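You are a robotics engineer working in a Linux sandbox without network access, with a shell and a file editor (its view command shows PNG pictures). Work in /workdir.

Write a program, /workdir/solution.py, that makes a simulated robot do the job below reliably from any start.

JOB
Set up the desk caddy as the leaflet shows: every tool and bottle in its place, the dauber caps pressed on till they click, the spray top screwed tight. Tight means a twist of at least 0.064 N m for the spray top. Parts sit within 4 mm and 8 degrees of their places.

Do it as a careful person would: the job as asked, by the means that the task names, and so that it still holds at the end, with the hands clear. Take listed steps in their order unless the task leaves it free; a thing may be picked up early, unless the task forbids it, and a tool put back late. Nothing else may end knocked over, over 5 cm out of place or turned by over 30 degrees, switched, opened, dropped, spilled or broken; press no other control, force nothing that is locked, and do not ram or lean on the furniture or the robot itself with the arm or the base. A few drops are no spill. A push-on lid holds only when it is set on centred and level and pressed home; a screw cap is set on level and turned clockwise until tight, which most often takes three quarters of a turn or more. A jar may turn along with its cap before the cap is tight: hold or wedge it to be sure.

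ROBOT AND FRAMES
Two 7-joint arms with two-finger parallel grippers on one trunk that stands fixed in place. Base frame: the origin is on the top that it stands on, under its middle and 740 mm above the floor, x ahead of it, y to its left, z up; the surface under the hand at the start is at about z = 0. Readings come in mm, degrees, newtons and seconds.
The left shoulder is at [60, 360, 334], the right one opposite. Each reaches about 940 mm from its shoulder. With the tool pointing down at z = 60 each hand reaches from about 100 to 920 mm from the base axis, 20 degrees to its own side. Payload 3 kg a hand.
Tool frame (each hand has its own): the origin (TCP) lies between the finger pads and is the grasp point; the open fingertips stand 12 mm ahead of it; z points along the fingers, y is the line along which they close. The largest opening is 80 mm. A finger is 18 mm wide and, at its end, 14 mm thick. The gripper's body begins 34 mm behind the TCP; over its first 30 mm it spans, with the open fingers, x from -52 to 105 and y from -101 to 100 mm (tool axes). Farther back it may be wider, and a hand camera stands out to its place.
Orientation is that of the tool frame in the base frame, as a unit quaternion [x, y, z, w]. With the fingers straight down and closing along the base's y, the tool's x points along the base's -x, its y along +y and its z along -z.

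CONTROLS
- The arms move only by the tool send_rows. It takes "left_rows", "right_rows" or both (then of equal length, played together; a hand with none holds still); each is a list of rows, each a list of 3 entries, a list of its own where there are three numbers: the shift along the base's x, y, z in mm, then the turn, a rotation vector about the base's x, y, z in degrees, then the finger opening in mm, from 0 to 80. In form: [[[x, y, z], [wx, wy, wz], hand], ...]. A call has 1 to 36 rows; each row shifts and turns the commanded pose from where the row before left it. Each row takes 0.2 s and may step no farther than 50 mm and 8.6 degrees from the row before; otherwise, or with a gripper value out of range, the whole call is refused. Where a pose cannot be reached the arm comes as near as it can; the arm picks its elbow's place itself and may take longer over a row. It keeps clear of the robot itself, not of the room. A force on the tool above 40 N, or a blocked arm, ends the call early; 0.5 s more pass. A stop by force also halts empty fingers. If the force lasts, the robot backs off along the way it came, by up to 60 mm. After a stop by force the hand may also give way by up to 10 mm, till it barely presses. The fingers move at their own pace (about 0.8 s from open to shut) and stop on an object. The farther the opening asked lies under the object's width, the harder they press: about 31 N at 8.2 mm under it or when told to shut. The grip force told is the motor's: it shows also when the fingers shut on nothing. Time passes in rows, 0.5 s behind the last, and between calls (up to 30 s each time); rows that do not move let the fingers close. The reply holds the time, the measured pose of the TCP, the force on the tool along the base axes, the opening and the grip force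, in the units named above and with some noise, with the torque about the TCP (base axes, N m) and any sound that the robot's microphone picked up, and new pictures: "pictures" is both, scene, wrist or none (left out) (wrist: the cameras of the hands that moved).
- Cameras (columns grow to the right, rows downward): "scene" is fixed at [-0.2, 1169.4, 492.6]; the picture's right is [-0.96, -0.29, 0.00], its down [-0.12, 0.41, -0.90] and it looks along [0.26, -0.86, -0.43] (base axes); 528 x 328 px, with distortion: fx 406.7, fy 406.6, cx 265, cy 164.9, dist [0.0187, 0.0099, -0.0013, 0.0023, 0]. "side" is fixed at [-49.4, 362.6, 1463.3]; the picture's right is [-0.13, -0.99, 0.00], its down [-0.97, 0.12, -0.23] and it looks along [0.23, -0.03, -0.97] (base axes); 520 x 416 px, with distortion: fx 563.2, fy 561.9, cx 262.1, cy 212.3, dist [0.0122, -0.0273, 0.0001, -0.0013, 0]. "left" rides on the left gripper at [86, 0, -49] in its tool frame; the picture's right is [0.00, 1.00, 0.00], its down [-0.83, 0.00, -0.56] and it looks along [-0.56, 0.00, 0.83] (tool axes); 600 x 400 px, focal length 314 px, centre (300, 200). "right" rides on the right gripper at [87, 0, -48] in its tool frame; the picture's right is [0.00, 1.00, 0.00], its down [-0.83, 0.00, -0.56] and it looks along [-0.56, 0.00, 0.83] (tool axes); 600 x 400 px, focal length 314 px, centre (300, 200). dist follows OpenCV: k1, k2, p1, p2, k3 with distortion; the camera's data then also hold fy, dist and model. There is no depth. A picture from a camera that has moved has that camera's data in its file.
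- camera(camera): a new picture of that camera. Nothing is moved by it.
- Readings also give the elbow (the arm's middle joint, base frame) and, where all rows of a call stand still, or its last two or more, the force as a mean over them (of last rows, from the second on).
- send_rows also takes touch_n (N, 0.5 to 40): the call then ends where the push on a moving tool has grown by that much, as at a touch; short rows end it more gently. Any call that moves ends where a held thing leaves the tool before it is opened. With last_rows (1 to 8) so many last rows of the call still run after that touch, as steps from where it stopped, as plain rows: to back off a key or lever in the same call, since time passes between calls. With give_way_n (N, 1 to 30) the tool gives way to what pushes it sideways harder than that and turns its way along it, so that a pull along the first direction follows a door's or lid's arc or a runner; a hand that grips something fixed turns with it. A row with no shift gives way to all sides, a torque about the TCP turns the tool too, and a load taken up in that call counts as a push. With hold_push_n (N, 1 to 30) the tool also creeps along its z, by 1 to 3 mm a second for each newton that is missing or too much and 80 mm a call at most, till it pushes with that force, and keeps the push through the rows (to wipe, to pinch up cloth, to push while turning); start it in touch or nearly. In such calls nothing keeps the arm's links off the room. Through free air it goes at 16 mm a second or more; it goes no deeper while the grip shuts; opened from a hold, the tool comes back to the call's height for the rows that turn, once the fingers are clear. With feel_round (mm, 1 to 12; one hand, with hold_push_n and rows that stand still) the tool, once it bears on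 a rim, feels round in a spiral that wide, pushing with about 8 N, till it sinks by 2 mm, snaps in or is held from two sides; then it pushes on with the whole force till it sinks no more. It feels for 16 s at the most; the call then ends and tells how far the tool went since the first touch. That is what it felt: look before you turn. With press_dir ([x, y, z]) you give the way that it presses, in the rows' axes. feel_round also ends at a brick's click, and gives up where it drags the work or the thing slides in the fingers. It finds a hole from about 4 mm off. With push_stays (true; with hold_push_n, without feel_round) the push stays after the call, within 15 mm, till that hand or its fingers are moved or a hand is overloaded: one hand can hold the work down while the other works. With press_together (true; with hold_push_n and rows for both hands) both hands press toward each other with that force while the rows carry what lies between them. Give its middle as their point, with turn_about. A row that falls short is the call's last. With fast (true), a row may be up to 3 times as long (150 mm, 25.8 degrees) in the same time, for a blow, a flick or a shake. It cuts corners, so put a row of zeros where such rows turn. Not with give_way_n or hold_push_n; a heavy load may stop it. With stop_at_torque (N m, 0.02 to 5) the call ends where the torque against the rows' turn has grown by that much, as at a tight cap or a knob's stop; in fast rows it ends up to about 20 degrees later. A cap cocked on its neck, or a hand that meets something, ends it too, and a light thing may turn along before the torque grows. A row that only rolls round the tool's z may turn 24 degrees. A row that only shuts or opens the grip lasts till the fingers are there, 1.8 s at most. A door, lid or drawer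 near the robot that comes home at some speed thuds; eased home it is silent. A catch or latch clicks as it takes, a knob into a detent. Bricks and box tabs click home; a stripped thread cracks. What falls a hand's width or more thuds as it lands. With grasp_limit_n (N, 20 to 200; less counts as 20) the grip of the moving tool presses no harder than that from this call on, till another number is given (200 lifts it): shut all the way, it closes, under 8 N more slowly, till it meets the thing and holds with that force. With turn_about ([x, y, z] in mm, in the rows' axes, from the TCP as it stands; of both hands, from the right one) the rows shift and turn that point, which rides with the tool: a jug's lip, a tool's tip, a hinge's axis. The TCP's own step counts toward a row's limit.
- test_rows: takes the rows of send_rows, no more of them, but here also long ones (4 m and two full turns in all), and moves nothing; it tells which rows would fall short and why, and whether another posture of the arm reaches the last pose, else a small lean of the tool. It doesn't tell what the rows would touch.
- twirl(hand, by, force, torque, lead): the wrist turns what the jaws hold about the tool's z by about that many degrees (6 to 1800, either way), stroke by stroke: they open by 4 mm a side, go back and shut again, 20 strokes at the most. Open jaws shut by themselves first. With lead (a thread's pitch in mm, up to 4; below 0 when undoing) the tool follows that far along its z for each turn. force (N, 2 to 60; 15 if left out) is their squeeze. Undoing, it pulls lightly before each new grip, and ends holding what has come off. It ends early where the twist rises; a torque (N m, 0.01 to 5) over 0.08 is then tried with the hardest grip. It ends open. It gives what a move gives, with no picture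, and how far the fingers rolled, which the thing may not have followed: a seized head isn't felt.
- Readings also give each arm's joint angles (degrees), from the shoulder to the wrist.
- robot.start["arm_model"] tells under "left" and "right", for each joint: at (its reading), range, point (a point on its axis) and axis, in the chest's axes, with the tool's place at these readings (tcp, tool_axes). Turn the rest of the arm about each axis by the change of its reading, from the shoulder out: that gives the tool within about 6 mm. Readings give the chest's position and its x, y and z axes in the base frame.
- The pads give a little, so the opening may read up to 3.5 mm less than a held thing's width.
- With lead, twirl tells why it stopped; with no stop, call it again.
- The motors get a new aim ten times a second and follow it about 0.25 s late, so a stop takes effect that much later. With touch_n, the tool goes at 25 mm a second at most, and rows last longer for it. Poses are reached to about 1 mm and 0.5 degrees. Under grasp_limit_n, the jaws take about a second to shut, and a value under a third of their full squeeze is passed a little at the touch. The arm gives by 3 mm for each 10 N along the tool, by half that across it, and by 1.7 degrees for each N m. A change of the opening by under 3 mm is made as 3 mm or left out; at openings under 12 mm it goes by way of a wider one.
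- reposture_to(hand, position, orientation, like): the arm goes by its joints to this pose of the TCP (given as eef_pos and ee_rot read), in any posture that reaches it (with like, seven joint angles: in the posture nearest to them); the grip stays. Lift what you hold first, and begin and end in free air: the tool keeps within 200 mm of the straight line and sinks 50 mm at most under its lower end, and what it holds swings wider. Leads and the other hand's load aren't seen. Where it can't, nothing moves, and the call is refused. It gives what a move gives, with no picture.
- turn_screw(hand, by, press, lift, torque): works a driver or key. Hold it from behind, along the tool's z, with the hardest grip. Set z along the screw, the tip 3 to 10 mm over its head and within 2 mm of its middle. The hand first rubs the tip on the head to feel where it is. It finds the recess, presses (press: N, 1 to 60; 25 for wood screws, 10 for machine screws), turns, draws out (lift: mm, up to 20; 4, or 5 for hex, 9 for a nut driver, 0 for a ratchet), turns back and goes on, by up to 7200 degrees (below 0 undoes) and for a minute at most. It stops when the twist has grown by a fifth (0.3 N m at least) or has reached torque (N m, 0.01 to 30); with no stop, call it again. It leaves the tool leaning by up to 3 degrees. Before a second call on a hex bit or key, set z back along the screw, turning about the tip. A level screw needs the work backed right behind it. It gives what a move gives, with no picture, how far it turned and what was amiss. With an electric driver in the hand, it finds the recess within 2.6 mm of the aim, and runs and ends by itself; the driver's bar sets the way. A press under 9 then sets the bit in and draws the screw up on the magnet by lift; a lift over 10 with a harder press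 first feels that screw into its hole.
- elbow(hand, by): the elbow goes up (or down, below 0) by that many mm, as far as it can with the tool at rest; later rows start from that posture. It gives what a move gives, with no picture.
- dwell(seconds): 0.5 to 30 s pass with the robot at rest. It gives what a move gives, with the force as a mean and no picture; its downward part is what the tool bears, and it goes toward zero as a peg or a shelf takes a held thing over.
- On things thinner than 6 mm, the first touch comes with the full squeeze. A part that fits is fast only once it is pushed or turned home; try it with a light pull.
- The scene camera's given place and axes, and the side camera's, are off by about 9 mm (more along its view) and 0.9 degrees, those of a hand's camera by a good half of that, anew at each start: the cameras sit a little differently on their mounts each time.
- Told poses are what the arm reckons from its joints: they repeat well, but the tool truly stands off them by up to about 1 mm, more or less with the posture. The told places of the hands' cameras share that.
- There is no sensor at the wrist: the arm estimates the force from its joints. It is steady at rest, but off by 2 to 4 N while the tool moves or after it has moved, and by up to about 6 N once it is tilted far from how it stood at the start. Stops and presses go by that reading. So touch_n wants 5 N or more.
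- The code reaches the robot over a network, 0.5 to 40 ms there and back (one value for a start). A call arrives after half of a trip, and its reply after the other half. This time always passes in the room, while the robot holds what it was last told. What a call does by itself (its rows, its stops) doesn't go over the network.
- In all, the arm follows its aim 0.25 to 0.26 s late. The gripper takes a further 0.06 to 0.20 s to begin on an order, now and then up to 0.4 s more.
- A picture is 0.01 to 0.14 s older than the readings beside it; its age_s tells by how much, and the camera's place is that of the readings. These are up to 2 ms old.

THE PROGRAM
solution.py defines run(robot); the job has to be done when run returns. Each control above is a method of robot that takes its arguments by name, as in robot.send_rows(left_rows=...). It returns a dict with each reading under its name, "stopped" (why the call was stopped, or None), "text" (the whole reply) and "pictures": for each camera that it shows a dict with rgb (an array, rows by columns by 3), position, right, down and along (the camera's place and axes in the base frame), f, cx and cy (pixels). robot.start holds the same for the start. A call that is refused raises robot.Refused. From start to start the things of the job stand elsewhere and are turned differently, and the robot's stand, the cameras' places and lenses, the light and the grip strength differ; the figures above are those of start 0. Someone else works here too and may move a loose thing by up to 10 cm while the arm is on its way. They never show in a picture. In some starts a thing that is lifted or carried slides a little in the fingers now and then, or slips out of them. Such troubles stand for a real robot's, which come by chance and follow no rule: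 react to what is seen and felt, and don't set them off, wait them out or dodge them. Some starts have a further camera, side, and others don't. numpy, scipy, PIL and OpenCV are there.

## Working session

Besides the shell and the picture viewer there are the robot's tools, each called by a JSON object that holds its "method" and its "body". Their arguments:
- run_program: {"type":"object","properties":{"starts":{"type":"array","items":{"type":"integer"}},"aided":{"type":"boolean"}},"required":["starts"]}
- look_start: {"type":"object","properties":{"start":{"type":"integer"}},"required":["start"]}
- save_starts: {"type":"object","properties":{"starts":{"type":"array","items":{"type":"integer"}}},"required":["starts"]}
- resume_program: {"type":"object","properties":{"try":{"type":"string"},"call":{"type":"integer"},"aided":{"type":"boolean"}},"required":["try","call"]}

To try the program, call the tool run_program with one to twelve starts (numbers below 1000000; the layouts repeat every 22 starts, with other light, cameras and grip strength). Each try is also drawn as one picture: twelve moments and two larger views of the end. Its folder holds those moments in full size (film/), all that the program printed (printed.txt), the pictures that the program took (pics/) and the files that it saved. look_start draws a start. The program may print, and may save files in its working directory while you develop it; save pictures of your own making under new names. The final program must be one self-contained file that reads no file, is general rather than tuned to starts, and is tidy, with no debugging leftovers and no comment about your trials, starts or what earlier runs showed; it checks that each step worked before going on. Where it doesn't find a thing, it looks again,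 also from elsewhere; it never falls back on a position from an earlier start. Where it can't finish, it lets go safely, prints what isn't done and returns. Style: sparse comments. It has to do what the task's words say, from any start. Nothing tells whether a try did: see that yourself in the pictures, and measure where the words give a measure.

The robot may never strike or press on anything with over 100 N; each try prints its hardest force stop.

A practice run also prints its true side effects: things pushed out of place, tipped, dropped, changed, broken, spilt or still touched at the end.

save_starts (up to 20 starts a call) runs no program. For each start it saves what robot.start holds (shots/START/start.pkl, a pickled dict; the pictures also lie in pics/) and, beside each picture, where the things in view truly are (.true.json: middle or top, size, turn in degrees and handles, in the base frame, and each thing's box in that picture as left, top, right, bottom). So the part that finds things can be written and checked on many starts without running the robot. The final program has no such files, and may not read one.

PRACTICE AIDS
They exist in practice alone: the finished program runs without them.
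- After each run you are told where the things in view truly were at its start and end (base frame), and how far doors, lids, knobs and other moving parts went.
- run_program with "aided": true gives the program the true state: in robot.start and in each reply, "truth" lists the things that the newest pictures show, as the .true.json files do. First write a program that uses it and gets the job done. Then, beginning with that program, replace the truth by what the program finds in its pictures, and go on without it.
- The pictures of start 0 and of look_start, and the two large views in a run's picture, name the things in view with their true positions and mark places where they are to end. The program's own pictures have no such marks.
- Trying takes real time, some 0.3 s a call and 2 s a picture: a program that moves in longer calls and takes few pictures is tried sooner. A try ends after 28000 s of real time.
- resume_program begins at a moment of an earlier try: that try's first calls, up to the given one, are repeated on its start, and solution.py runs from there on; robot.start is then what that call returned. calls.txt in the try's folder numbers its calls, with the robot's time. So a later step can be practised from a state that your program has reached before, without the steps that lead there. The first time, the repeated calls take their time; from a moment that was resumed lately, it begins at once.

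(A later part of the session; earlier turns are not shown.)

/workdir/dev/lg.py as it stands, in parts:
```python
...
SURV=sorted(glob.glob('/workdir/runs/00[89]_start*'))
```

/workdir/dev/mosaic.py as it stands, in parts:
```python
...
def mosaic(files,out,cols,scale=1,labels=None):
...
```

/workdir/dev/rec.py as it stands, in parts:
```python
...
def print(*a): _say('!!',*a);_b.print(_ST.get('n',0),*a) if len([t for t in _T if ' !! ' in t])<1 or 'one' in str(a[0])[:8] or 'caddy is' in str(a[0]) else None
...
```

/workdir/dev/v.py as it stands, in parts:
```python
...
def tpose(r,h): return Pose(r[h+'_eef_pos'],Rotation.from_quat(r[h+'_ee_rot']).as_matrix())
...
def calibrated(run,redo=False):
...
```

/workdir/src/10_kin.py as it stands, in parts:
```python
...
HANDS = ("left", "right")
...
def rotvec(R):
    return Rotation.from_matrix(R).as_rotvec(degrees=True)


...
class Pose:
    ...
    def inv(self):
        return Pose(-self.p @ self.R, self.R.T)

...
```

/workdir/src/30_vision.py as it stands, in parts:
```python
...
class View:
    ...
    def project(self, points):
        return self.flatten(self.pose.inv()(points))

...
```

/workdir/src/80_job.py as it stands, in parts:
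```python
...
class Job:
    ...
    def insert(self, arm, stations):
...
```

```bash
cd /workdir && cat src/80_job.py; cat dev/build.py dev/rec.py dev/hooks.py dev/lg.py dev/v.py dev/pv.py
```

```text
# ---------------------------------------------------------------- the job

PITCH, TIGHT = 3.0, 0.09


class Job:
    def __init__(self, robot):
        readings = dict(robot.start)
        self.arms = [Arm(name, robot, readings) for name in HANDS]
        self.world = World([arm.chain.shoulder for arm in self.arms])
        self.planner = Planner(self.world, self.arms)
        self.pilot = Pilot(self.planner)
        self.lookout = Lookout(self.pilot)
        self.things = [self.world[name] for name in SEATS]

    def holder(self, thing):
        return next((arm for arm in self.arms if arm.held is thing), None)

    def done(self, thing):
        return thing.seated and (thing.fast or thing.kind not in ("cap", "spray top"))

    def take(self, thing, pick):
        arm, grip, planned = pick.arm, pick.grip, levelled(thing, thing.pose)
        hover = hover_over(thing, planned, grip)
        station = self.pilot.travel(arm, pick.stations, hover, grip.opening)
        hold, view = station.tool.inv() @ planned, arm.look()
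        if not self.lookout.sight(thing, view):
            near = thing.centre
            self.world.lose(thing, near)
            if not self.lookout.spot(thing, [view], around(near, 120)):
                arm.glide(arm.pose.raised(10))
            raise Setback("it isn't where it was")
        goal = levelled(thing, thing.pose) @ hold.inv()
        if norm(goal.p - station.tool.p) > 8 or norm(rotvec(goal.R @ station.tool.R.T)) > 8:
            raise Setback("it lies a little otherwise")
        if arm.feel((goal.raised(hover - 2), 5), (goal, 5)) and arm.pose.p[2] > goal.p[2] + 2:
            self.planner.barred.append((arm, station.tool))
            raise Setback("the hand met something")
        off = arm.pose.inv()(goal.p) * (1, 0, 1)
        arm.grasp(thing, hold.shifted(off), grip.width)
        self.lookout.check_hold(arm, arm.glide(arm.pose.raised(hover), mm=10, look=True))

    def hand_over(self, giver, taken, stations):
        thing, taker = giver.held, self.planner.other(giver)
        self.pilot.travel(giver, stations[:1])
        self.pilot.travel(taker, stations[1:], opening=taken.opening + 10, alone=False)
        self.lookout.check_hold(giver, giver.glide(backed(stations[0].tool, -MEETING_GAP), look=True))
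        if not hands_fit(giver.grip(), taken) or not taker.can_glide(backed(thing.pose @ taken.pose, 50), thing.pose @ taken.pose):
            self.planner.barred.append((taker, stations[1].tool))
            giver.glide(stations[0].tool)
            raise Setback("the hands can't meet")
        view = taker.glide(backed(thing.pose @ taken.pose, 40), look=True).without(giver.pose(finger_cloud(round(giver.width))))
        seen, _ = fit(thing.shape, thing.pose, [view], (1, 1, 1, 0.5, 0.5, 0.5))
        goal = seen @ taken.pose
        try:
            if taker.feel((goal, 5)):
                raise Setback("the hand met something")
            taker.grasp(thing, taken.pose.inv().shifted(taker.pose.inv()(goal.p) * (1, 0, 1)), taken.width)
        except Setback:
            taker.set_fingers(taken.opening + 10)
            taker.glide(stations[1].tool)
            giver.glide(stations[0].tool)
            raise
        giver.let_go(giver.grip().opening + 10)
        giver.glide(stations[0].tool)
        self.lookout.check_hold(taker, taker.glide(backed(taker.pose, 50), look=True))

    def release(self, arm):
        """Lets go of what has been set down, and gives the view from above it."""
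        thing, grip = arm.held, arm.grip()
        arm.ease()
        arm.let_go(grip.opening)
        return arm.glide(arm.pose.raised(hover_over(thing, thing.pose, grip)), mm=15, look=True)

    def put_down(self, arm, stations, pose):
        thing = arm.held
        station = self.pilot.travel(arm, stations, 40)
        self.lookout.check_hold(arm, arm.look())
        low = thing.pose(thing.shape.corners)[:, 2].min()
        arm.feel((arm.pose.raised(5 - low), 5), (arm.pose.raised(-low - 5), 1.5), force=6)
        view = self.release(arm)
        near = thing.centre
        self.world.lose(thing, near)
        if not self.lookout.spot(thing, [view], around(near, 40)):
            raise Setback("it didn't stay where it was put")

    def aim(self, arm):
        """The tool's pose with the held thing in its seat, by a fresh look at both."""
        thing, view = arm.held, arm.look()
        self.lookout.check_hold(arm, view)
        seat = self.lookout.sight_seat(arm, view)
        if thing.shape.order:
            R = min(seat.R @ spins_of(thing), key=lambda R: norm(rotvec(R @ thing.pose.R.T)))
        else:
            R = aligned(thing.pose.R[:, 2], UP) @ thing.pose.R
        return Pose(seat.p, R) @ arm.hold.inv()

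    def insert(self, arm, stations):
        thing = arm.held
        host, depth = self.world[SEATS[thing.name].host], SEATS[thing.name].depth
        station = self.pilot.travel(arm, stations, depth + 12)
        for _ in range(3):
            goal = self.aim(arm)
            if norm(goal.p - station.tool.p) > 10 or norm(rotvec(goal.R @ station.tool.R.T)) > 6:
                raise Setback("it has shifted in the fingers")
            if norm(goal.raised(depth + 12).p - arm.pose.p) < 3 and norm(rotvec(goal.R @ arm.pose.R.T)) < 1.5:
                break
            arm.glide(goal.raised(depth + 12), mm=10)
        arm.feel((goal.raised(depth + 6), 3), (goal.raised(depth + 3), 2), (goal.raised(depth - 5), 2),
                 *[(goal.raised(4), 5)] * (depth > 14), (goal.raised(-5), 2))
        if arm.pose.p[2] - goal.p[2] > 3:
            arm.push(arm.still(10), 10, feel_round=4)
            arm.feel((arm.pose.at_height(goal.p[2] - 5), 3))
        if abs(arm.pose.p[2] - goal.p[2]) > 3:
            arm.ease()
            arm.glide(arm.pose.at_height(goal.p[2] + depth + 12), mm=10)
            raise Setback("it won't go in")
        thing.fast = self.screw(arm) if thing.kind == "spray top" else "snap" in arm.heard
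        view = self.release(arm)
        thing.pose, thing.host = self.world.seat(thing), host
        self.lookout.sight(thing, view)

    def press(self, cap):
        """Pushes a cap home with the shut fingertips."""
        top = cap.pose(UP * cap.shape.height)
        options = [(stations[0].cost + 3 * arm.parked, arm, stations) for arm in self.arms
                   if (stations := self.planner.press_points(arm, top))]
        if not options:
            raise Setback("no hand gets at it")
        _, arm, stations = min(options, key=lambda option: option[0])
        station = self.pilot.travel(arm, stations, 10, 0)
        arm.set_fingers(0)
        arm.heard = ""
        arm.feel((station.tool.raised(-9), 2))
        for _ in range(2):
            if "snap" not in arm.heard:
                arm.push(arm.still(12), 30)
        cap.fast = "snap" in arm.heard
        arm.ease()
        arm.glide(station.tool.raised(10), mm=10)
        if not cap.fast:
            raise Setback("it didn't click")

    def screw(self, arm):
        """Turns the top on its neck, pushing so that the bottle stands fast; tells whether it ended tight."""
        start, opening = arm.pose, arm.width + 7
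        relief = self.world.relief(arm.held, self.world["spritz bottle"])

        def rolled(angle, sunk=0.0):
            return Pose(start.p - sunk * UP, rz(angle) @ start.R)

        def free(sense):
            for angle in range(15, 135, 15):
                tool = rolled(sense * angle, 6)
                if np.isinf(self.planner.room(tool.p[None], tool.R[None], 16, relief)[0]) or not arm.can_glide(rolled(sense * angle)):
                    return angle - 15
            return 120

        fore = free(-1)
        back = min(free(1), 120 - fore) if fore < 120 else 0
        angle, total, push, loose = 0, 0, 18, []
        while total < 2200 and fore + back > 0:
            arm.push(arm.still(5), push)
            before, torques = arm.pose.p[2], []
            for _ in range((angle + fore) // 15):
                arm.push([[[0, 0, 0], [0, 0, -7.5], 0]] * 2, push)
                torques.append(float(arm.reading("wrist_torque")[2]))
            total += angle + fore
            sinking = before - arm.pose.p[2] > 0.4 * PITCH * (angle + fore) / 360
            if total < 400:
                loose += torques
            elif not sinking and np.mean(torques) - np.mean(loose) > TIGHT:
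                return True
            elif not sinking:
                push = min(push + 4, 28)
            arm.ease()
            thing = arm.held
            arm.let_go(opening)
            angle = back
            arm.glide(rolled(angle, min(7, PITCH * total / 360)))
            arm.grasp(thing, arm.hold, opening - 7)
        return False

    def carry_on(self, arm, errand):
        """One step onward with what the hand holds."""
        grip = arm.grip()
        stations = errand.seatings(arm, grip)
        direct = stations[0].cost if stations else np.inf
        for cost, taken in islice(errand.passes(arm, grip), 12) if direct > PASS_COST + 3 else ():
            meeting = self.planner.meeting(arm, grip, taken, MEETING_GAP) if cost + 2 < direct else None
            if meeting:
                return self.hand_over(arm, taken, meeting)
        rest = errand.rest(arm, grip) if errand.resting_cost(grip) + 3 < direct else None
        if rest:
            return self.put_down(arm, *rest)
        if not stations:
            raise Setback("there is nowhere to put it")
        return self.insert(arm, stations)

    def blocker(self, thing):
        """A loose thing that is in the way of taking this one."""
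        loose = [other for other in self.things if other is not thing and other.pose is not None and other.host is None
                 and norm(other.centre - thing.centre) < 180]
        loose.sort(key=lambda other: norm(other.centre - thing.centre))
        for count in range(1, 4):
            for others in combinations(loose, count):
                if Errand(self.planner, thing, relief=self.world.relief(thing, *others)).within_reach():
                    return others[0]
        return None

    def step(self, thing, to_seat):
        """Does the next thing that this one needs."""
        lost = next((other for other in (self.world["caddy"], thing) if other.pose is None), None)
        if lost:
            return self.lookout.seek(lost)
        if thing.seated and thing.kind == "cap":
            return self.press(thing)
        errand = Errand(self.planner, thing, self.world.seat(thing) if to_seat else None)
        arm = self.holder(thing)
        if arm:
            return self.carry_on(arm, errand)
        pick = errand.pick()
        if pick.arm:
            return self.take(thing, pick)
        blocker = self.blocker(thing)
        if not blocker:
            raise Setback("no hand gets at it")
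        return self.set_aside(blocker)

    def persist(self, thing, to_seat, finished):
        setbacks = 0
        for _ in range(24):
            try:
                self.step(thing, to_seat)
                if finished():
                    return
            except Setback as setback:
                print(f"{thing.name}: {setback}")
                self.recover(setback)
                setbacks += 1
                if setbacks > 7:
                    break
        for arm in self.arms:
            if arm.held:
                self.abandon(arm)

    def set_aside(self, thing):
        place = thing.centre
        self.persist(thing, False, lambda: thing.pose is not None and not self.holder(thing) and norm(thing.centre - place) > 40)

    def recover(self, setback):
        if isinstance(setback, Dropped):
            arm, thing = setback.arm, setback.arm.held
            self.world.lose(thing, arm.pose.p)
            arm.let_go(arm.opening + 20)
        for arm in self.arms:
            if not arm.held and not arm.parked and arm.pose.p[2] < 120:
                with suppress(Setback):
                    if arm.opening == 0 and arm.width > 1:
                        arm.set_fingers(arm.width + 10)
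                    arm.glide(arm.pose.raised(20), mm=10)

    def abandon(self, arm):
        """Sets down what can't be brought to its seat."""
        with suppress(Setback):
            rest = Errand(self.planner, arm.held).rest(arm, arm.grip())
            if rest:
                self.put_down(arm, *rest)

    def clear_ways(self):
        """Moves aside what would be out of reach once the things before it stand in the caddy."""
        loose = [thing for thing in self.things if thing.host is None]
        for k, thing in enumerate(self.things):
            if thing.pose is not None and thing.host is None:
                then = self.world.relief(*loose, as_seated=self.things[:k])
                if not Errand(self.planner, thing, relief=then).within_reach():
                    self.set_aside(thing)

    def work(self):
        self.lookout.take_stock()
        self.clear_ways()
        for _ in range(3):
            for thing in self.things:
                host = self.world[SEATS[thing.name].host]
                if not self.done(thing) and (host.seated or host.name == "caddy"):
                    self.planner.barred.clear()
                    self.persist(thing, True, lambda: self.done(thing))
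            self.lookout.inspect()
            if all(map(self.done, self.things)):
                break

    def withdraw(self):
        for arm in self.arms:
            with suppress(Setback):
                self.pilot.park(arm)


def run(robot):
    job = Job(robot)
    try:
        job.work()
    except Setback as setback:
        print(f"Stopped: {setback}")
    job.withdraw()
    left = [thing.name for thing in job.things if not job.done(thing)]
    print("Not done: " + ", ".join(left) if left else "The caddy is set up.")
"""build.py final | dev [extra files...]"""
import sys,glob
mode=sys.argv[1];extra=sys.argv[2:]
parts=[open(p).read() for p in sorted(glob.glob('/workdir/src/*.py'))+extra]
if mode!='final': parts.append(open('/workdir/dev/rec.py').read().replace('HOOKS',open('/workdir/dev/hooks.py').read()))
open('/workdir/solution.py','w').write('\n\n'.join(p.strip('\n')+'\n' for p in parts))
import pickle as _pickle, traceback as _tb, time as _time, builtins as _b
_T=[];LOG=[];_ST={}
def _say(*a):
    _T.append('%d t%.0f '%(_ST.get('n',0),_ST.get('t',0))+' '.join(str(x) for x in a))
    with open('trace.txt','a') as f: f.write(_T[-1]+'\n')
def print(*a): _say('!!',*a);_b.print(_ST.get('n',0),*a) if len([t for t in _T if ' !! ' in t])<1 or 'one' in str(a[0])[:8] or 'caddy is' in str(a[0]) else None
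def _world():
    j=_ST.get('job')
    if not j: return None
    tp=lambda q:None if q is None else (q.p.copy(),q.R.copy())
    return {'things':{n:(tp(t.pose),t.host and t.host.name,t.fast) for n,t in j.world.things.items()},'wall':j.world.wall,
      'arms':{a.name:(tp(a.camera.error),a.camera.table,a.held and a.held.name,tp(a.hold),a.taken and [tp(x) for x in a.taken],a.opening) for a in j.arms}}
class _Rec:
    def __init__(s,robot):
        s.r=robot; s.start=dict(robot.start); s.Refused=robot.Refused; LOG.append(s.strip(robot.start))
    def strip(s,r):
        r=dict(r); r['pictures']={c:{**p,'rgb':cv2.imencode('.png',p['rgb'],[cv2.IMWRITE_PNG_COMPRESSION,1])[1]} for c,p in (r.get('pictures') or {}).items()}; return r
    def __getattr__(s,n):
        f=getattr(s.r,n)
        def g(**k):
            w=_world();_ST['n']=len(LOG)
            try: r=f(**k)
            except s.Refused as e:
                LOG.append({'call':(n,k),'refused':str(e),'world':w});_say('refused',n,str(e)[:80]); raise
            LOG.append({**s.strip(r),'call':(n,k),'world':w});_ST['t']=r.get('clock',_ST.get('t',0))
            odd={a:b for a,b in r.items() if any(x in a for x in ('leant','hardest','heard','out of reach','felt','feel'))}
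            if odd: _say('  odd',str(odd)[:200])
            if n=='test_rows' and 'fall short' in r['text']: _say('  test',r['text'][r['text'].find('fall short'):][12:90])
            return r
        return g
def _wrap(cls,name,before=None,after=None):
    f=getattr(cls,name)
    def g(s,*a,**k):
        if before: _say(name,before(s,*a,**k))
        r=f(s,*a,**k)
        if after: _say('  '+name,after(s,r,*a,**k))
        return r
    setattr(cls,name,g)
def _gd(g):
    a=-g.R[:,2];return 's%.0f b%.0f y%.0f'%(g.p[2],np.degrees(np.arccos(np.clip(a[2],-1,1)))*(-1 if g.R[2,0]<0 else 1),heading(g.R[:,1])-90)
def _pd(q): return None if q is None else '%s y%.1f t%.0f'%(q.p.round(1),twist(q.R),q.tilt())
HOOKS
_run=run
def run(robot):
    np.set_printoptions(suppress=True,precision=2,linewidth=170)
    robot=_Rec(robot)
    init=Job.__init__
    def keep(s,r): init(s,r);_ST['job']=s
    Job.__init__=keep
    try: _run(robot)
    except Exception as e: _say(_tb.format_exc());_b.print('CRASH',repr(e)[:80])
    finally:
        j=_ST.get('job');LOG[0]['clutter']=j and j.world.clutter[::5,::5];LOG[0]['bulk']=j and j.world.bulk[::5,::5];_pickle.dump(LOG,open('log.pkl','wb'))
_wrap(Job,'take',lambda s,t,p:f'{t.name} {p.arm.name} {_gd(p.grip.pose)} c{p.cost:.1f} at {_pd(t.pose)}')
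_wrap(Job,'insert',lambda s,a,st:f'{a.held.name} {a.name} {_gd(a.hold.inv())} c{st[0].cost:.1f}')
_wrap(Job,'hand_over',lambda s,a,g,st:f'{a.held.name} {a.name} {_gd(a.hold.inv())} -> {_gd(g.pose)}')
_wrap(Job,'put_down',lambda s,a,st,p:f'{a.held.name} {a.name} {_pd(p)}')
_wrap(Job,'press',lambda s,c:c.name)
_wrap(Job,'set_aside',lambda s,c:c.name)
_wrap(Job,'screw',lambda s,a:'',lambda s,r,a:r)
_wrap(Job,'aim',None,lambda s,r,a:f'{(r.p-a.pose.p).round(1)} {rotvec(r.R@a.pose.R.T).round(1)}')
_wrap(Lookout,'seek',lambda s,t,*a:t.name,lambda s,r,t,*a:_pd(t.pose))
_wrap(Lookout,'inspect',lambda s:'')
_wrap(Lookout,'calibrate',None,lambda s,r,*a:str([np.r_[x.camera.error.p,rotvec(x.camera.error.R)].round(1).tolist() for x in s.arms])+_pd(s.world['caddy'].pose))
_wrap(World,'find',None,lambda s,r,t,*a,**k:f'{t.name} {_pd(r[0])} {r[1]:.2f}')
_sight=Lookout.sight
def _sight2(s,t,v,*a):
    p0=t.pose;pose,sure=s.world.settle(t,t.pose,[v],s.world.relief(t,clutter=False),*a)
    _say('  sight',t.name,(pose(t.shape.centre)-p0(t.shape.centre)).round(1),'%.1f'%twist(pose.R@p0.R.T),'%.2f'%sure);return _sight(s,t,v,*a)
Lookout.sight=_sight2
_ch=Lookout.check_hold
def _ch2(s,a,v,*x,**k):
    h0,t0=a.taken[0],a.taken;r=_ch(s,a,v,*x,**k);t=a.held;rel=s.world.relief(t,clutter=False)
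    _say('  hold',(a.taken[1].R.T@(a.hold.p-h0.p)).round(1),rotvec(a.hold.R@h0.R.T).round(1),'like %.2f'%s.world.likeness(t,t.pose,[v],rel)[0],'w',a.width,'SLID'*(a.taken is not t0));return r
Lookout.check_hold=_ch2
_wrap(Arm,'feel',None,lambda s,r,*l,**k:f'{r} left {(s.pose.p-l[-1][0].p).round(1)} F{s.reading("contact_force").round()}')
_wrap(Arm,'push',None,lambda s,r,*l,**k:f'{s.pose.p.round(1)} Fz{s.reading("contact_force")[2]:.0f} Tz{s.reading("wrist_torque")[2]} {(r["stopped"] or "")[:150]}')
_wrap(Pilot,'travel',None,lambda s,r,a,*l,**k:f'{a.name} {a.pose.p.round()} c{r.cost:.1f} q{a.posture.round().astype(int).tolist()}')
import pickle,cv2,numpy as np,glob,sys
sys.path.insert(0,'/workdir/dev')
from mosaic import mosaic
np.set_printoptions(suppress=True,precision=2,linewidth=170)
def load(run):
    L=pickle.load(open(f'{run}/log.pkl','rb'))
    for r in L:
        for p in (r.get('pictures') or {}).values(): p['rgb']=cv2.imdecode(p['rgb'],1)
    return L
def shots(L):
    return [(i,h,r) for i,r in enumerate(L) for h in (r.get('pictures') or {}) if i and h in('left','right')]
SURV=sorted(glob.glob('/workdir/runs/00[89]_start*'))
import sys,glob,time; sys.path.insert(0,'/workdir/dev')
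from lg import *
for _f in sorted(glob.glob('/workdir/src/[1-9]*.py')): exec(compile(open(_f).read(),_f,'exec'))
def tpose(r,h): return Pose(r[h+'_eef_pos'],Rotation.from_quat(r[h+'_ee_rot']).as_matrix())
def fing(r,h):
    T=tpose(r,h);w=r[h+'_width']/2
    return [T([(x*a,s*(w+y),z) for x in(-1,1) for a,y,z in((9,0,12),(9,14,12),(9,0,-6),(11,20,-6),(12,4,-30),(15,60,-34))]) for s in(-1,1)]
def views_of(L,cams=None):
    cams=cams or {h:Camera() for h in HANDS}
    V=[]
    for i,h,r in shots(L):
        v=View(r['pictures'][h],cams[h],fing(r,h) if h+'_width' in r else ());v.i,v.h,v.r=i,h,r;V.append(v)
    return V,cams
def draw(v,items,scale=2,box=None):
    im=cv2.resize(v.rgb[...,::-1],None,fx=scale,fy=scale,interpolation=cv2.INTER_CUBIC);U=[]
    for s,p in items:
        P,n,_,_=outline(s,p,v);uv=(v.project(P)[0]+.5)*scale;U.append(uv)
        for a in uv.astype(int): im[max(a[1],0):a[1]+1+(scale>3),max(a[0],0):a[0]+1+(scale>3)]=(0,255,255)
    if box:
        U=np.vstack(U)
        if len(U)<3: return None
        c=(U.min(0)+U.max(0))/2;im=cv2.getRectSubPix(im,(box,box),(float(int(c[0]))+.5,float(int(c[1]))+.5))
    return im
import os
def calibrated(run,redo=False):
    L=load(run);V,cams=views_of(L);f=run+'/cal.pkl';s=SHAPES['caddy']
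    if os.path.exists(f) and not redo:
        d=pickle.load(open(f,'rb'))
        for h in HANDS: cams[h].error=Pose(*d[h])
        p=Pose(*d['caddy'])
    else:
        t=L[0]['truth'][0];p=flat_pose(*t['centre'][:2],0,t['yaw'])
        for sl in(10,3,1.5): p,sup=fit(s,p,V,(10,10,.2,.05,.05,5),slack=sl,cameras=list(cams.values()))
        pickle.dump({'caddy':(p.p,p.R),**{h:(cams[h].error.p,cams[h].error.R) for h in HANDS}},open(f,'wb'))
    V,cams=views_of(L,cams)
    return L,V,cams,p
NAMES={'desk caddy':'caddy','spotted cup':'cup','caddy divider':'divider','pocket ruler':'ruler','paper creaser':'creaser','mini mister':'mister','stamp scrubber':'scrubber','dauber cap':'cap'}
def truth_poses(r):
    out={}
    for t in r.get('truth') or []:
        n=NAMES.get(t['name'],t['name'])
        if n not in SHAPES: continue
        R=rz(t['yaw'])@rx(-t['tilt']);out[n]=Pose(np.array(t['centre'])-R@SHAPES[n].centre,R)
        if n=='cup': out[n].p+=R@[13,0,0]
        if t['tilt']==0 and t['foot_top_z'][0]==0: out[n].p[2]=0
    return out
"""pv.py run [cols] [scale] [indices...]: mosaic of the hand pictures of a run"""
import sys; sys.path.insert(0,'/workdir/dev')
from lg import *
run=sorted(glob.glob('/workdir/runs/'+sys.argv[1]+'*'))[-1];L=load(run)
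S=[(i,h,r['pictures'][h]['rgb'][...,::-1]) for i,h,r in shots(L)]
if len(sys.argv)>4:
    want=set()
    for a in sys.argv[4:]:
        lo,_,hi=a.partition('-');want|=set(range(int(lo),int(hi or lo)+1))
    S=[s for s in S if s[0] in want]
mosaic([s[2] for s in S],'/workdir/view/a.png',int(sys.argv[2]),float(sys.argv[3]),[f'{i}{h[0]}' for i,h,_ in S])
```

```bash
cd /workdir && ls runs | tail -20 && cat runs/029_start64/trace.txt | cut -c1-190 | head -120
```

```text
019_start56
020_start56
021_start56
022_start56
023_start56
024_start100
024_start12
024_start122
024_start144
024_start166
024_start34
024_start56
024_start78
025_start78
026_start56
027_start46
028_start56
029_start49
029_start59
029_start64
38 t61   find caddy [329.2 127.3  -1.6] y-90.4 t0 0.55
38 t61   calibrate [[3.8, 2.4, -0.7, 0.1, -0.3, -0.2], [-3.9, -2.4, -0.9, -0.1, 0.4, -0.8]][330.4 128.8  -1.6] y-90.3 t0
38 t61   find leaflet [535.3 149.6   0.5] y-91.6 t30 0.52
40 t69   odd {'every row is in reach': ''}
41 t76   travel right [330.  85. 170.] c0.3 q[-40, -45, 96, 141, 104, 54, 76]
42 t77   calibrate [[5.0, 5.8, -0.7, 0.1, -0.3, -0.2], [-2.2, 0.9, -1.4, -0.2, 0.3, -0.8]][333.9 130.   -1.6] y-90.3 t0
43 t77   odd {'every row is in reach': ''}
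46 t83   odd {'every row is in reach': ''}
47 t85   travel right [296. 152.  90.] c1.4 q[67, 30, 7, 115, -47, 54, -42]
48 t86   calibrate [[5.0, 5.8, -0.7, 0.1, -0.3, -0.2], [-2.3, 1.0, -1.1, -0.2, 0.4, -0.8]][334.  130.   -1.6] y-90.3 t0
49 t86   odd {'every row is in reach': ''}
50 t93   travel right [316. 121. 101.] c2.5 q[82, 21, -20, 137, -16, 9, 50]
51 t94   calibrate [[5.1, 6.2, -1.8, 0.1, -0.3, -0.2], [-2.4, 0.2, -2.0, -0.3, 0.4, -0.7]][334.3 130.1  -0.5] y-90.4 t0
52 t94   odd {'every row is in reach': ''}
56 t103   odd {'every row is in reach': ''}
57 t104   travel right [ 204. -755.  380.] c0.0 q[-69, -24, -1, 137, 0, 67, 1]
59 t106   odd {'every row is in reach': ''}
62 t111   odd {'every row is in reach': ''}
63 t112   travel left [335. 130. 177.] c0.7 q[37, -8, 2, 151, 3, 54, 6]
64 t113   calibrate [[5.9, 6.3, -2.4, 0.2, -0.4, -0.2], [-2.4, 0.7, -2.7, -0.2, 0.4, -0.8]][334.1 130.    0.2] y-90.3 t0
65 t113   odd {'every row is in reach': ''}
66 t119   travel left [312.  93.  91.] c1.1 q[45, 9, 11, 149, -45, 48, -25]
67 t120   calibrate [[5.3, 5.8, -3.0, 0.1, -0.3, -0.2], [-2.3, 0.9, -3.0, -0.2, 0.4, -0.8]][334.  130.    0.4] y-90.3 t0
68 t120   odd {'every row is in reach': ''}
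69 t125   travel left [376. 130. 172.] c3.9 q[47, -10, -11, 157, -4, 32, -142]
70 t126   calibrate [[5.4, 6.2, -2.7, 0.2, -0.3, -0.2], [-2.2, 0.8, -3.0, -0.2, 0.3, -0.8]][334.  129.8   0.3] y-90.3 t0
70 t126   calibrate [[5.4, 6.2, -2.7, 0.2, -0.3, -0.2], [-2.2, 0.8, -2.9, -0.2, 0.3, -0.8]][334.  129.8   0.3] y-90.3 t0
70 t126   find rack [362.1 450.2   0.9] y164.4 t0 0.58
70 t126   find holder [471.  131.6   0.2] y-72.4 t0 0.55
70 t126   find cup [551.1 437.2   0.4] y-3.9 t0 0.53
70 t126   find black dauber [ 126.1 -168.5   -0.1] y0.0 t0 0.54
70 t126   find teal dauber [285.6 -59.3   0.2] y0.0 t0 0.52
70 t126   find pink dauber [464.4 -54.    0.1] y0.0 t0 0.60
70 t126   find spritz bottle [400.1 -93.5   0.1] y0.0 t0 0.57
70 t126   find mister [ 374.6 -180.1    0.1] y-0.0 t0 0.71
70 t126   find scrubber [ 277.2 -228.2    0.1] y0.0 t0 0.69
70 t126   find dome brush [ 91.  -57.    0.1] y-0.0 t0 0.50
70 t126   find first cap [216.7 -47.7   0.2] y0.0 t0 0.85
70 t126   find second cap [181.6  50.5   0.3] y0.0 t0 0.84
70 t126   find third cap [ 196.2 -170.7    0.1] y-0.0 t0 0.83
70 t126   find spray top [ 460.3 -279.1   15. ] y172.0 t105 0.67
70 t126 take divider right s68 b0 y0 c1.7 at [471.2 131.6   4.4] y-72.2 t0
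71 t126   odd {'every row is in reach': ''}
74 t153   odd {'every row is in reach': ''}
75 t154   travel left [204. 755. 380.] c0.0 q[-69, -24, -1, 137, -1, 68, 0]
76 t154   odd {'every row is in reach': ''}
77 t163   travel right [470. 131. 104.] c1.5 q[-76, -60, 116, 102, 62, 61, 88]
78 t164   sight divider [-0.4 -0.1  0. ] -0.1 0.01
78 t164   find divider [528.3 222.7   0. ] y-91.7 t0 0.33
78 t164   find divider None 0.00
78 t164   find divider [534.9 176.7  30. ] y-130.1 t0 0.24
78 t164   find divider None 0.00
78 t164   find divider [541.1 215.3  14. ] y63.1 t0 0.21
78 t164   find divider None 0.00
78 t164   find divider [523.5 191.6   6. ] y-91.7 t0 0.28
78 t164   find divider None 0.00
79 t165 !! divider: it isn't where it was
80 t166 seek divider
81 t166   odd {'every row is in reach': ''}
82 t171   travel right [471.  90. 241.] c6.1 q[-66, -33, 104, 123, 82, 54, 79]
84 t172   odd {'every row is in reach': ''}
85 t179   travel right [344. 133. 266.] c7.4 q[-47, -32, 100, 117, 37, 62, 35]
86 t180   find divider [536.  184.6  -0. ] y-91.6 t0 0.35
86 t180   find divider None 0.00
86 t180   find divider None 0.00
86 t180   find divider None 0.00
86 t180   find divider [532.9 180.9  13.9] y-91.6 t0 0.40
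86 t180   find divider None 0.00
86 t180   find divider [538.2 185.    6. ] y-94.3 t0 0.40
86 t180   find divider None 0.00
86 t180   seek [532.9 180.9  13.9] y-91.6 t0
86 t180 !! divider: no hand gets at it
86 t180 !! divider: no hand gets at it
86 t180 !! divider: no hand gets at it
86 t180 !! divider: no hand gets at it
86 t180 !! divider: no hand gets at it
86 t180 !! divider: no hand gets at it
86 t180 !! divider: no hand gets at it
86 t180 take black dauber left s55 b0 y0 c1.0 at [ 126.1 -168.5   -0.1] y0.0 t0
87 t180   odd {'every row is in reach': ''}
88 t188   travel right [ 202. -756.  380.] c0.0 q[-51, -25, -17, 136, -8, 68, 6]
90 t189   odd {'every row is in reach': ''}
94 t196   odd {'every row is in reach': ''}
95 t197   travel left [ 126. -168.   98.] c0.0 q[79, 20, 3, 131, -2, 28, -6]
96 t198   sight black dauber [-0.4 -0.3  0.1] 0.0 0.65
97 t201   feel False left [-0.3 -0.7 -0.5] F[ 0. -1.  2.]
99 t205   hold [0.4 0.3 0.1] [-0. -0.  0.] like 0.64 w 33.8 
99 t205 insert black dauber left s54 b0 y-90 c0.3
100 t205   odd {'every row is in reach': ''}
101 t209   travel left [377. 114.  96.] c0.3 q[59, 6, -20, 156, 6, 18, -57]
102 t210   hold [0.4 0.2 0.1] [0.  0.1 0. ] like 0.47 w 33.8 
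102 t210   sight caddy [-0.2 -0.1 -0.1] 0.1 0.94
102 t210   aim [ -0.7  -0.6 -35.6] [0.2 0.2 0. ]
103 t214   feel True left [-0.2 -0.4  4.7] F[ 2. -1.  2.]
105 t217   sight black dauber [ 0.2 -0.  -0.1] 0.0 0.42
105 t217 take teal dauber left s55 b0 y0 c1.0 at [285.6 -59.3   0.2] y0.0 t0
106 t217   odd {'every row is in reach': ''}
107 t221   travel left [285. -59.  98.] c0.0 q[73, 14, -11, 142, 6, 25, -18]
108 t222   sight teal dauber [-0.5  0.2  0. ] 0.0 0.63
109 t225   feel False left [ 0.2 -0.6 -0.2] F[0. 0. 2.]
111 t228   hold [-0.   0.4  0.2] [0.1 0.2 0. ] like 0.66 w 34.0 
111 t228 insert teal dauber left s55 b-0 y-75 c1.0
112 t228   odd {'every row is in reach': ''}
113 t233   travel left [375.  64.  97.] c1.0 q[64, 10, -20, 150, 9, 21, -38]
114 t234   hold [-0.3  0.4  0.2] [0.1 0.3 0. ] like 0.57 w 34.0 
114 t234   sight caddy [-0.1  0.1  0. ] -0.1 0.88
114 t234   aim [ -0.2  -0.6 -35.9] [-0.2  0.   0. ]
115 t238   feel True left [ 0.2 -0.7  5.3] F[ 1. -0.  3.]
117 t240   sight teal dauber [ 0.5 -0.8 -0.1] 0.0 0.50
117 t240 take pink dauber left s63 b0 y0 c1.3 at [464.4 -54.    0.1] y0.0 t0
118 t240   odd {'every row is in reach': ''}
119 t245   travel left [466. -54.  98.] c1.0 q[63, 27, -17, 121, 14, 34, -24]
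120 t246   sight pink dauber [-0.6 -0.1  0.1] 0.0 0.72
121 t248   feel False left [-0.3 -0.5  0.3] F[ 2. -2.  3.]
123 t252   hold [ 0.3 -0.   0.1] [0.1 0.2 0. ] like 0.71 w 33.0 
123 t252 insert pink dauber left s63 b-0 y-60 c0.0
124 t252   odd {'every row is in reach': ''}
125 t256   travel left [375.  14. 106.] c0.0 q[66, 12, -18, 144, 9, 25, -35]
126 t257   hold [0.  0.3 0.2] [0.1 0.3 0. ] like 0.53 w 33.0 
126 t257   sight caddy [-0.1  0.2  0. ] 0.0 0.72
```

```bash
cd /workdir && grep -n "sight divider" runs/029_start*/trace.txt; python dev/pv.py 029_start64 2 1 78 82-86 96 102 105 && sed -n 120,175p runs/029_start64/trace.txt | cut -c1-170
```

```text
runs/029_start49/trace.txt:56:77 t170   sight divider [0.1 0.4 0. ] 0.0 0.01
runs/029_start59/trace.txt:47:78 t167   sight divider [ 1.1  0.1 -0. ] -1.4 0.28
runs/029_start64/trace.txt:48:78 t164   sight divider [-0.4 -0.1  0. ] -0.1 0.01
126 t257   sight caddy [-0.1  0.2  0. ] 0.0 0.72
126 t257   aim [ -0.2  -0.3 -36.4] [-0.  -0.2  0. ]
127 t261   feel True left [ 0.6 -0.7  5.2] F[ 3. -2.  4.]
129 t264   sight pink dauber [-0.4 -0.2  0.1] 0.0 0.49
129 t264 take first cap left s14 b0 y0 c3.4 at [216.7 -47.7   0.2] y0.0 t0
130 t264   odd {'every row is in reach': ''}
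131 t269   travel left [218. -48.  39.] c0.0 q[74, 20, -4, 148, 5, 13, -55]
132 t270   sight first cap [-0.2  0.1  0.1] 0.0 0.69
133 t272   feel False left [-0.   0.4  0.7] F[ 1. -0.  2.]
135 t275   hold [-1.3  0.6  2.5] [-0.  -0.7 -0.4] like 0.91 w 31.4 SLID
135 t275 insert first cap left s12 b1 y-120 c3.3
136 t275   odd {'every row is in reach': ''}
137 t279   travel left [375. 112. 110.] c3.4 q[56, 3, -17, 156, 0, 21, -82]
138 t280   hold [-0.1 -0.2  0. ] [0.  0.1 0. ] like 0.87 w 31.4 
138 t280   sight black dauber [ 0.5 -0.3  0. ] -0.0 0.22
138 t280 !! first cap: the black dauber isn't where it was
138 t280 insert first cap left s12 b1 y-120 c0.3
139 t280   odd {'every row is in reach': ''}
140 t285   travel left [374. 113. 109.] c0.4 q[56, 3, -17, 156, 1, 21, -84]
141 t286   hold [0.  0.1 0.2] [-0.   0.1  0. ] like 0.85 w 31.4 
```

View /workdir/view/a.png

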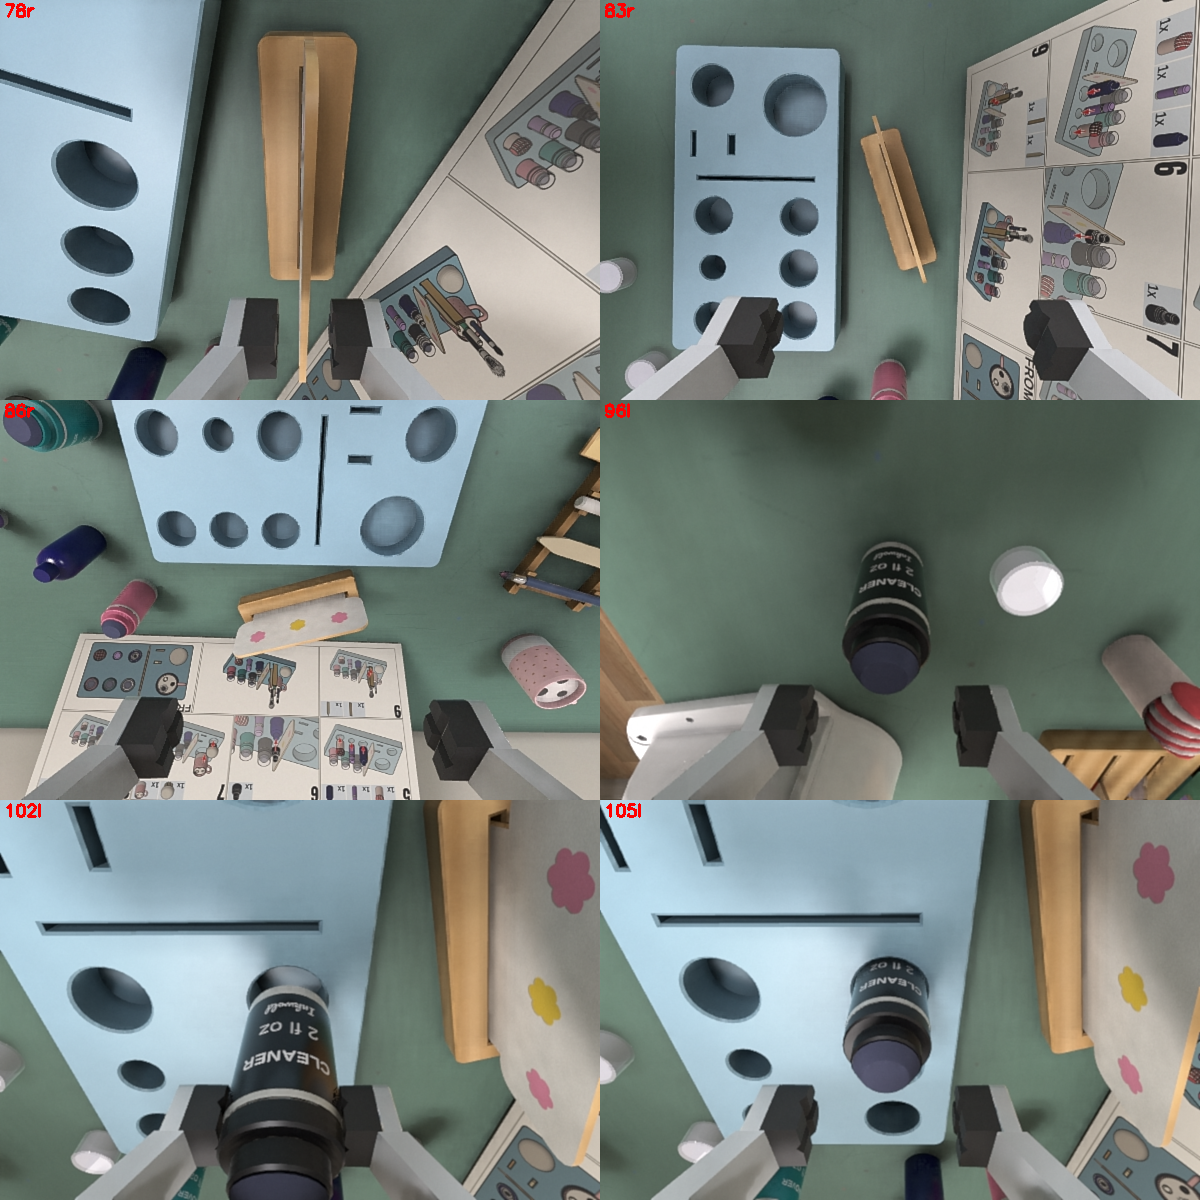

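```bash
cd /workdir && cat dev/fitcol.py && cat > dev/t_fing.py <<'EOF'
import sys; sys.path.insert(0,'/workdir/dev')
from v import *
ims=[]
for run in SURV[:3]:
    L,V,cams,p=calibrated(run)
    for h in HANDS[:1]:
        vs=[v for v in V if v.h==h and v.r[h+'_width']>79]
        med=np.median([v.rgb for v in vs],0).astype(np.uint8)
        v=copy.copy(vs[0]);v.rgb=med;T=tpose(v.r,h);v.told=T.inv()@v.told
        print(run,len(vs),v.told.p,cams[h].error.p,rotvec(cams[h].error.R))
        S=6
        for s in(-1,1):
            c=v.project(np.array([5,s*46,0.]))[0]
            im=cv2.resize(med[...,::-1],None,fx=S,fy=S,interpolation=cv2.INTER_CUBIC)
            im=(255*(im/255.)**.6).astype(np.uint8)
            for P in product((-9,9),(40,48,53),(-5,10.5)):
                uv=(v.project(np.array(P)*(1,s,1))[0]+.5)*S;cv2.circle(im,tuple(uv.astype(int)),3,(0,255,255),-1)
            ims.append(cv2.getRectSubPix(im,(600,600),tuple(map(float,(c+.5)*S))))
mosaic(ims,'/workdir/view/a.png',3,.75,['']*9)
EOF
OMP_NUM_THREADS=1 python dev/t_fing.py
```

```text
import sys,re; sys.path.insert(0,'/workdir/dev')
from v import *
def gather(v,items,acc,n=400):
    bal=cv2.GaussianBlur(v.camera.balance(v.rgb),(0,0),.7)
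    for name,(s,p) in items.items():
        P,N,C=(a[:n] for a in s.skin);e=p.inv()(v.pose.p);ray=unit(e-P)
        ok=(ray*N).sum(1)>.35
        path=P[:,None]+ray[:,None]*np.geomspace(1.5,200,24)[:,None];ok&=~s.holds(path,0).any(1)
        W=p(path)
        for n2,(s2,p2) in items.items():
            if n2!=name and norm(p2.p-p.p)<150+s2.reach*2: ok&=~s2.holds(p2.inv()(W),.5).any(1)
        uv,d=v.project(p(P));ok&=(v.codes(uv)!=BLIND)&(d>30)
        px=bal[(uv[ok,1]+.5).astype(int),(uv[ok,0]+.5).astype(int)]
        for c in np.unique(C[ok]): acc.setdefault(c,[]).append(tints(px[C[ok]==c]))
    t=tints(bal[::12,::12].reshape(-1,3))[v.code[::12,::12].ravel()!=BLIND]
    acc.setdefault(0,[]).append(t[(norm(t[:,:2])<.11)&(t[:,2]>-1.3)])
def robust(X):
    m=np.median(X,0);S=np.cov(X.T)
    for _ in range(30):
        d=((X-m)@np.linalg.inv(S)*(X-m)).sum(1);w=7/(4+d);m=w@X/w.sum();S=(w[:,None]*(X-m)).T@(X-m)/len(X)
    return m,S
def write(acc):
    src=open('/workdir/src/20_shapes.py').read();names=list(COLOURS)
    for c,l in sorted(acc.items()):
        X=np.vstack(l)
        if len(X)<100 or c==0 or c>=len(COLOURS): continue
        m,S=robust(X[::max(1,len(X)//20000)]);S=S*1.3+np.diag([.015,.015,.05])**2
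        v=np.r_[m,np.linalg.cholesky(S)[np.tril_indices(3)]]
        t=', '.join(('%.2f'%a if i<3 else '%.3f'%a) for i,a in enumerate(v));print(names[c],len(X),t)
        src=re.sub(r'    "%s": \([^\n]*\),\n'%names[c],'    "%s": (%s),\n'%(names[c],t),src,count=1)
    open('/workdir/src/20_shapes.py','w').write(src)
if __name__=='__main__':
    acc={}
    for run in SURV:
        L,V,cams,p=calibrated(run);T=truth_poses(L[0]);T['caddy']=p
        if os.path.exists(run+'/found.pkl'): T={n:Pose(*a) for n,a in pickle.load(open(run+'/found.pkl','rb')).items()}
        items={n:(Thing(n).shape,q) for n,q in T.items()}
        for v in V: gather(v,items,acc)
    write(acc)
/workdir/runs/008_start46 13 [ 86.13  -0.46 -48.56] [ 3.36  3.42 -3.64] [0.22 0.53 0.07]
/workdir/runs/009_start44 13 [ 85.94   0.3  -48.72] [-1.46  4.08 -3.81] [-0.37 -0.37  0.48]
/workdir/runs/009_start45 13 [ 86.     0.35 -48.53] [  0.03   6.26 -11.08] [ 0.03 -0.45 -0.23]
```

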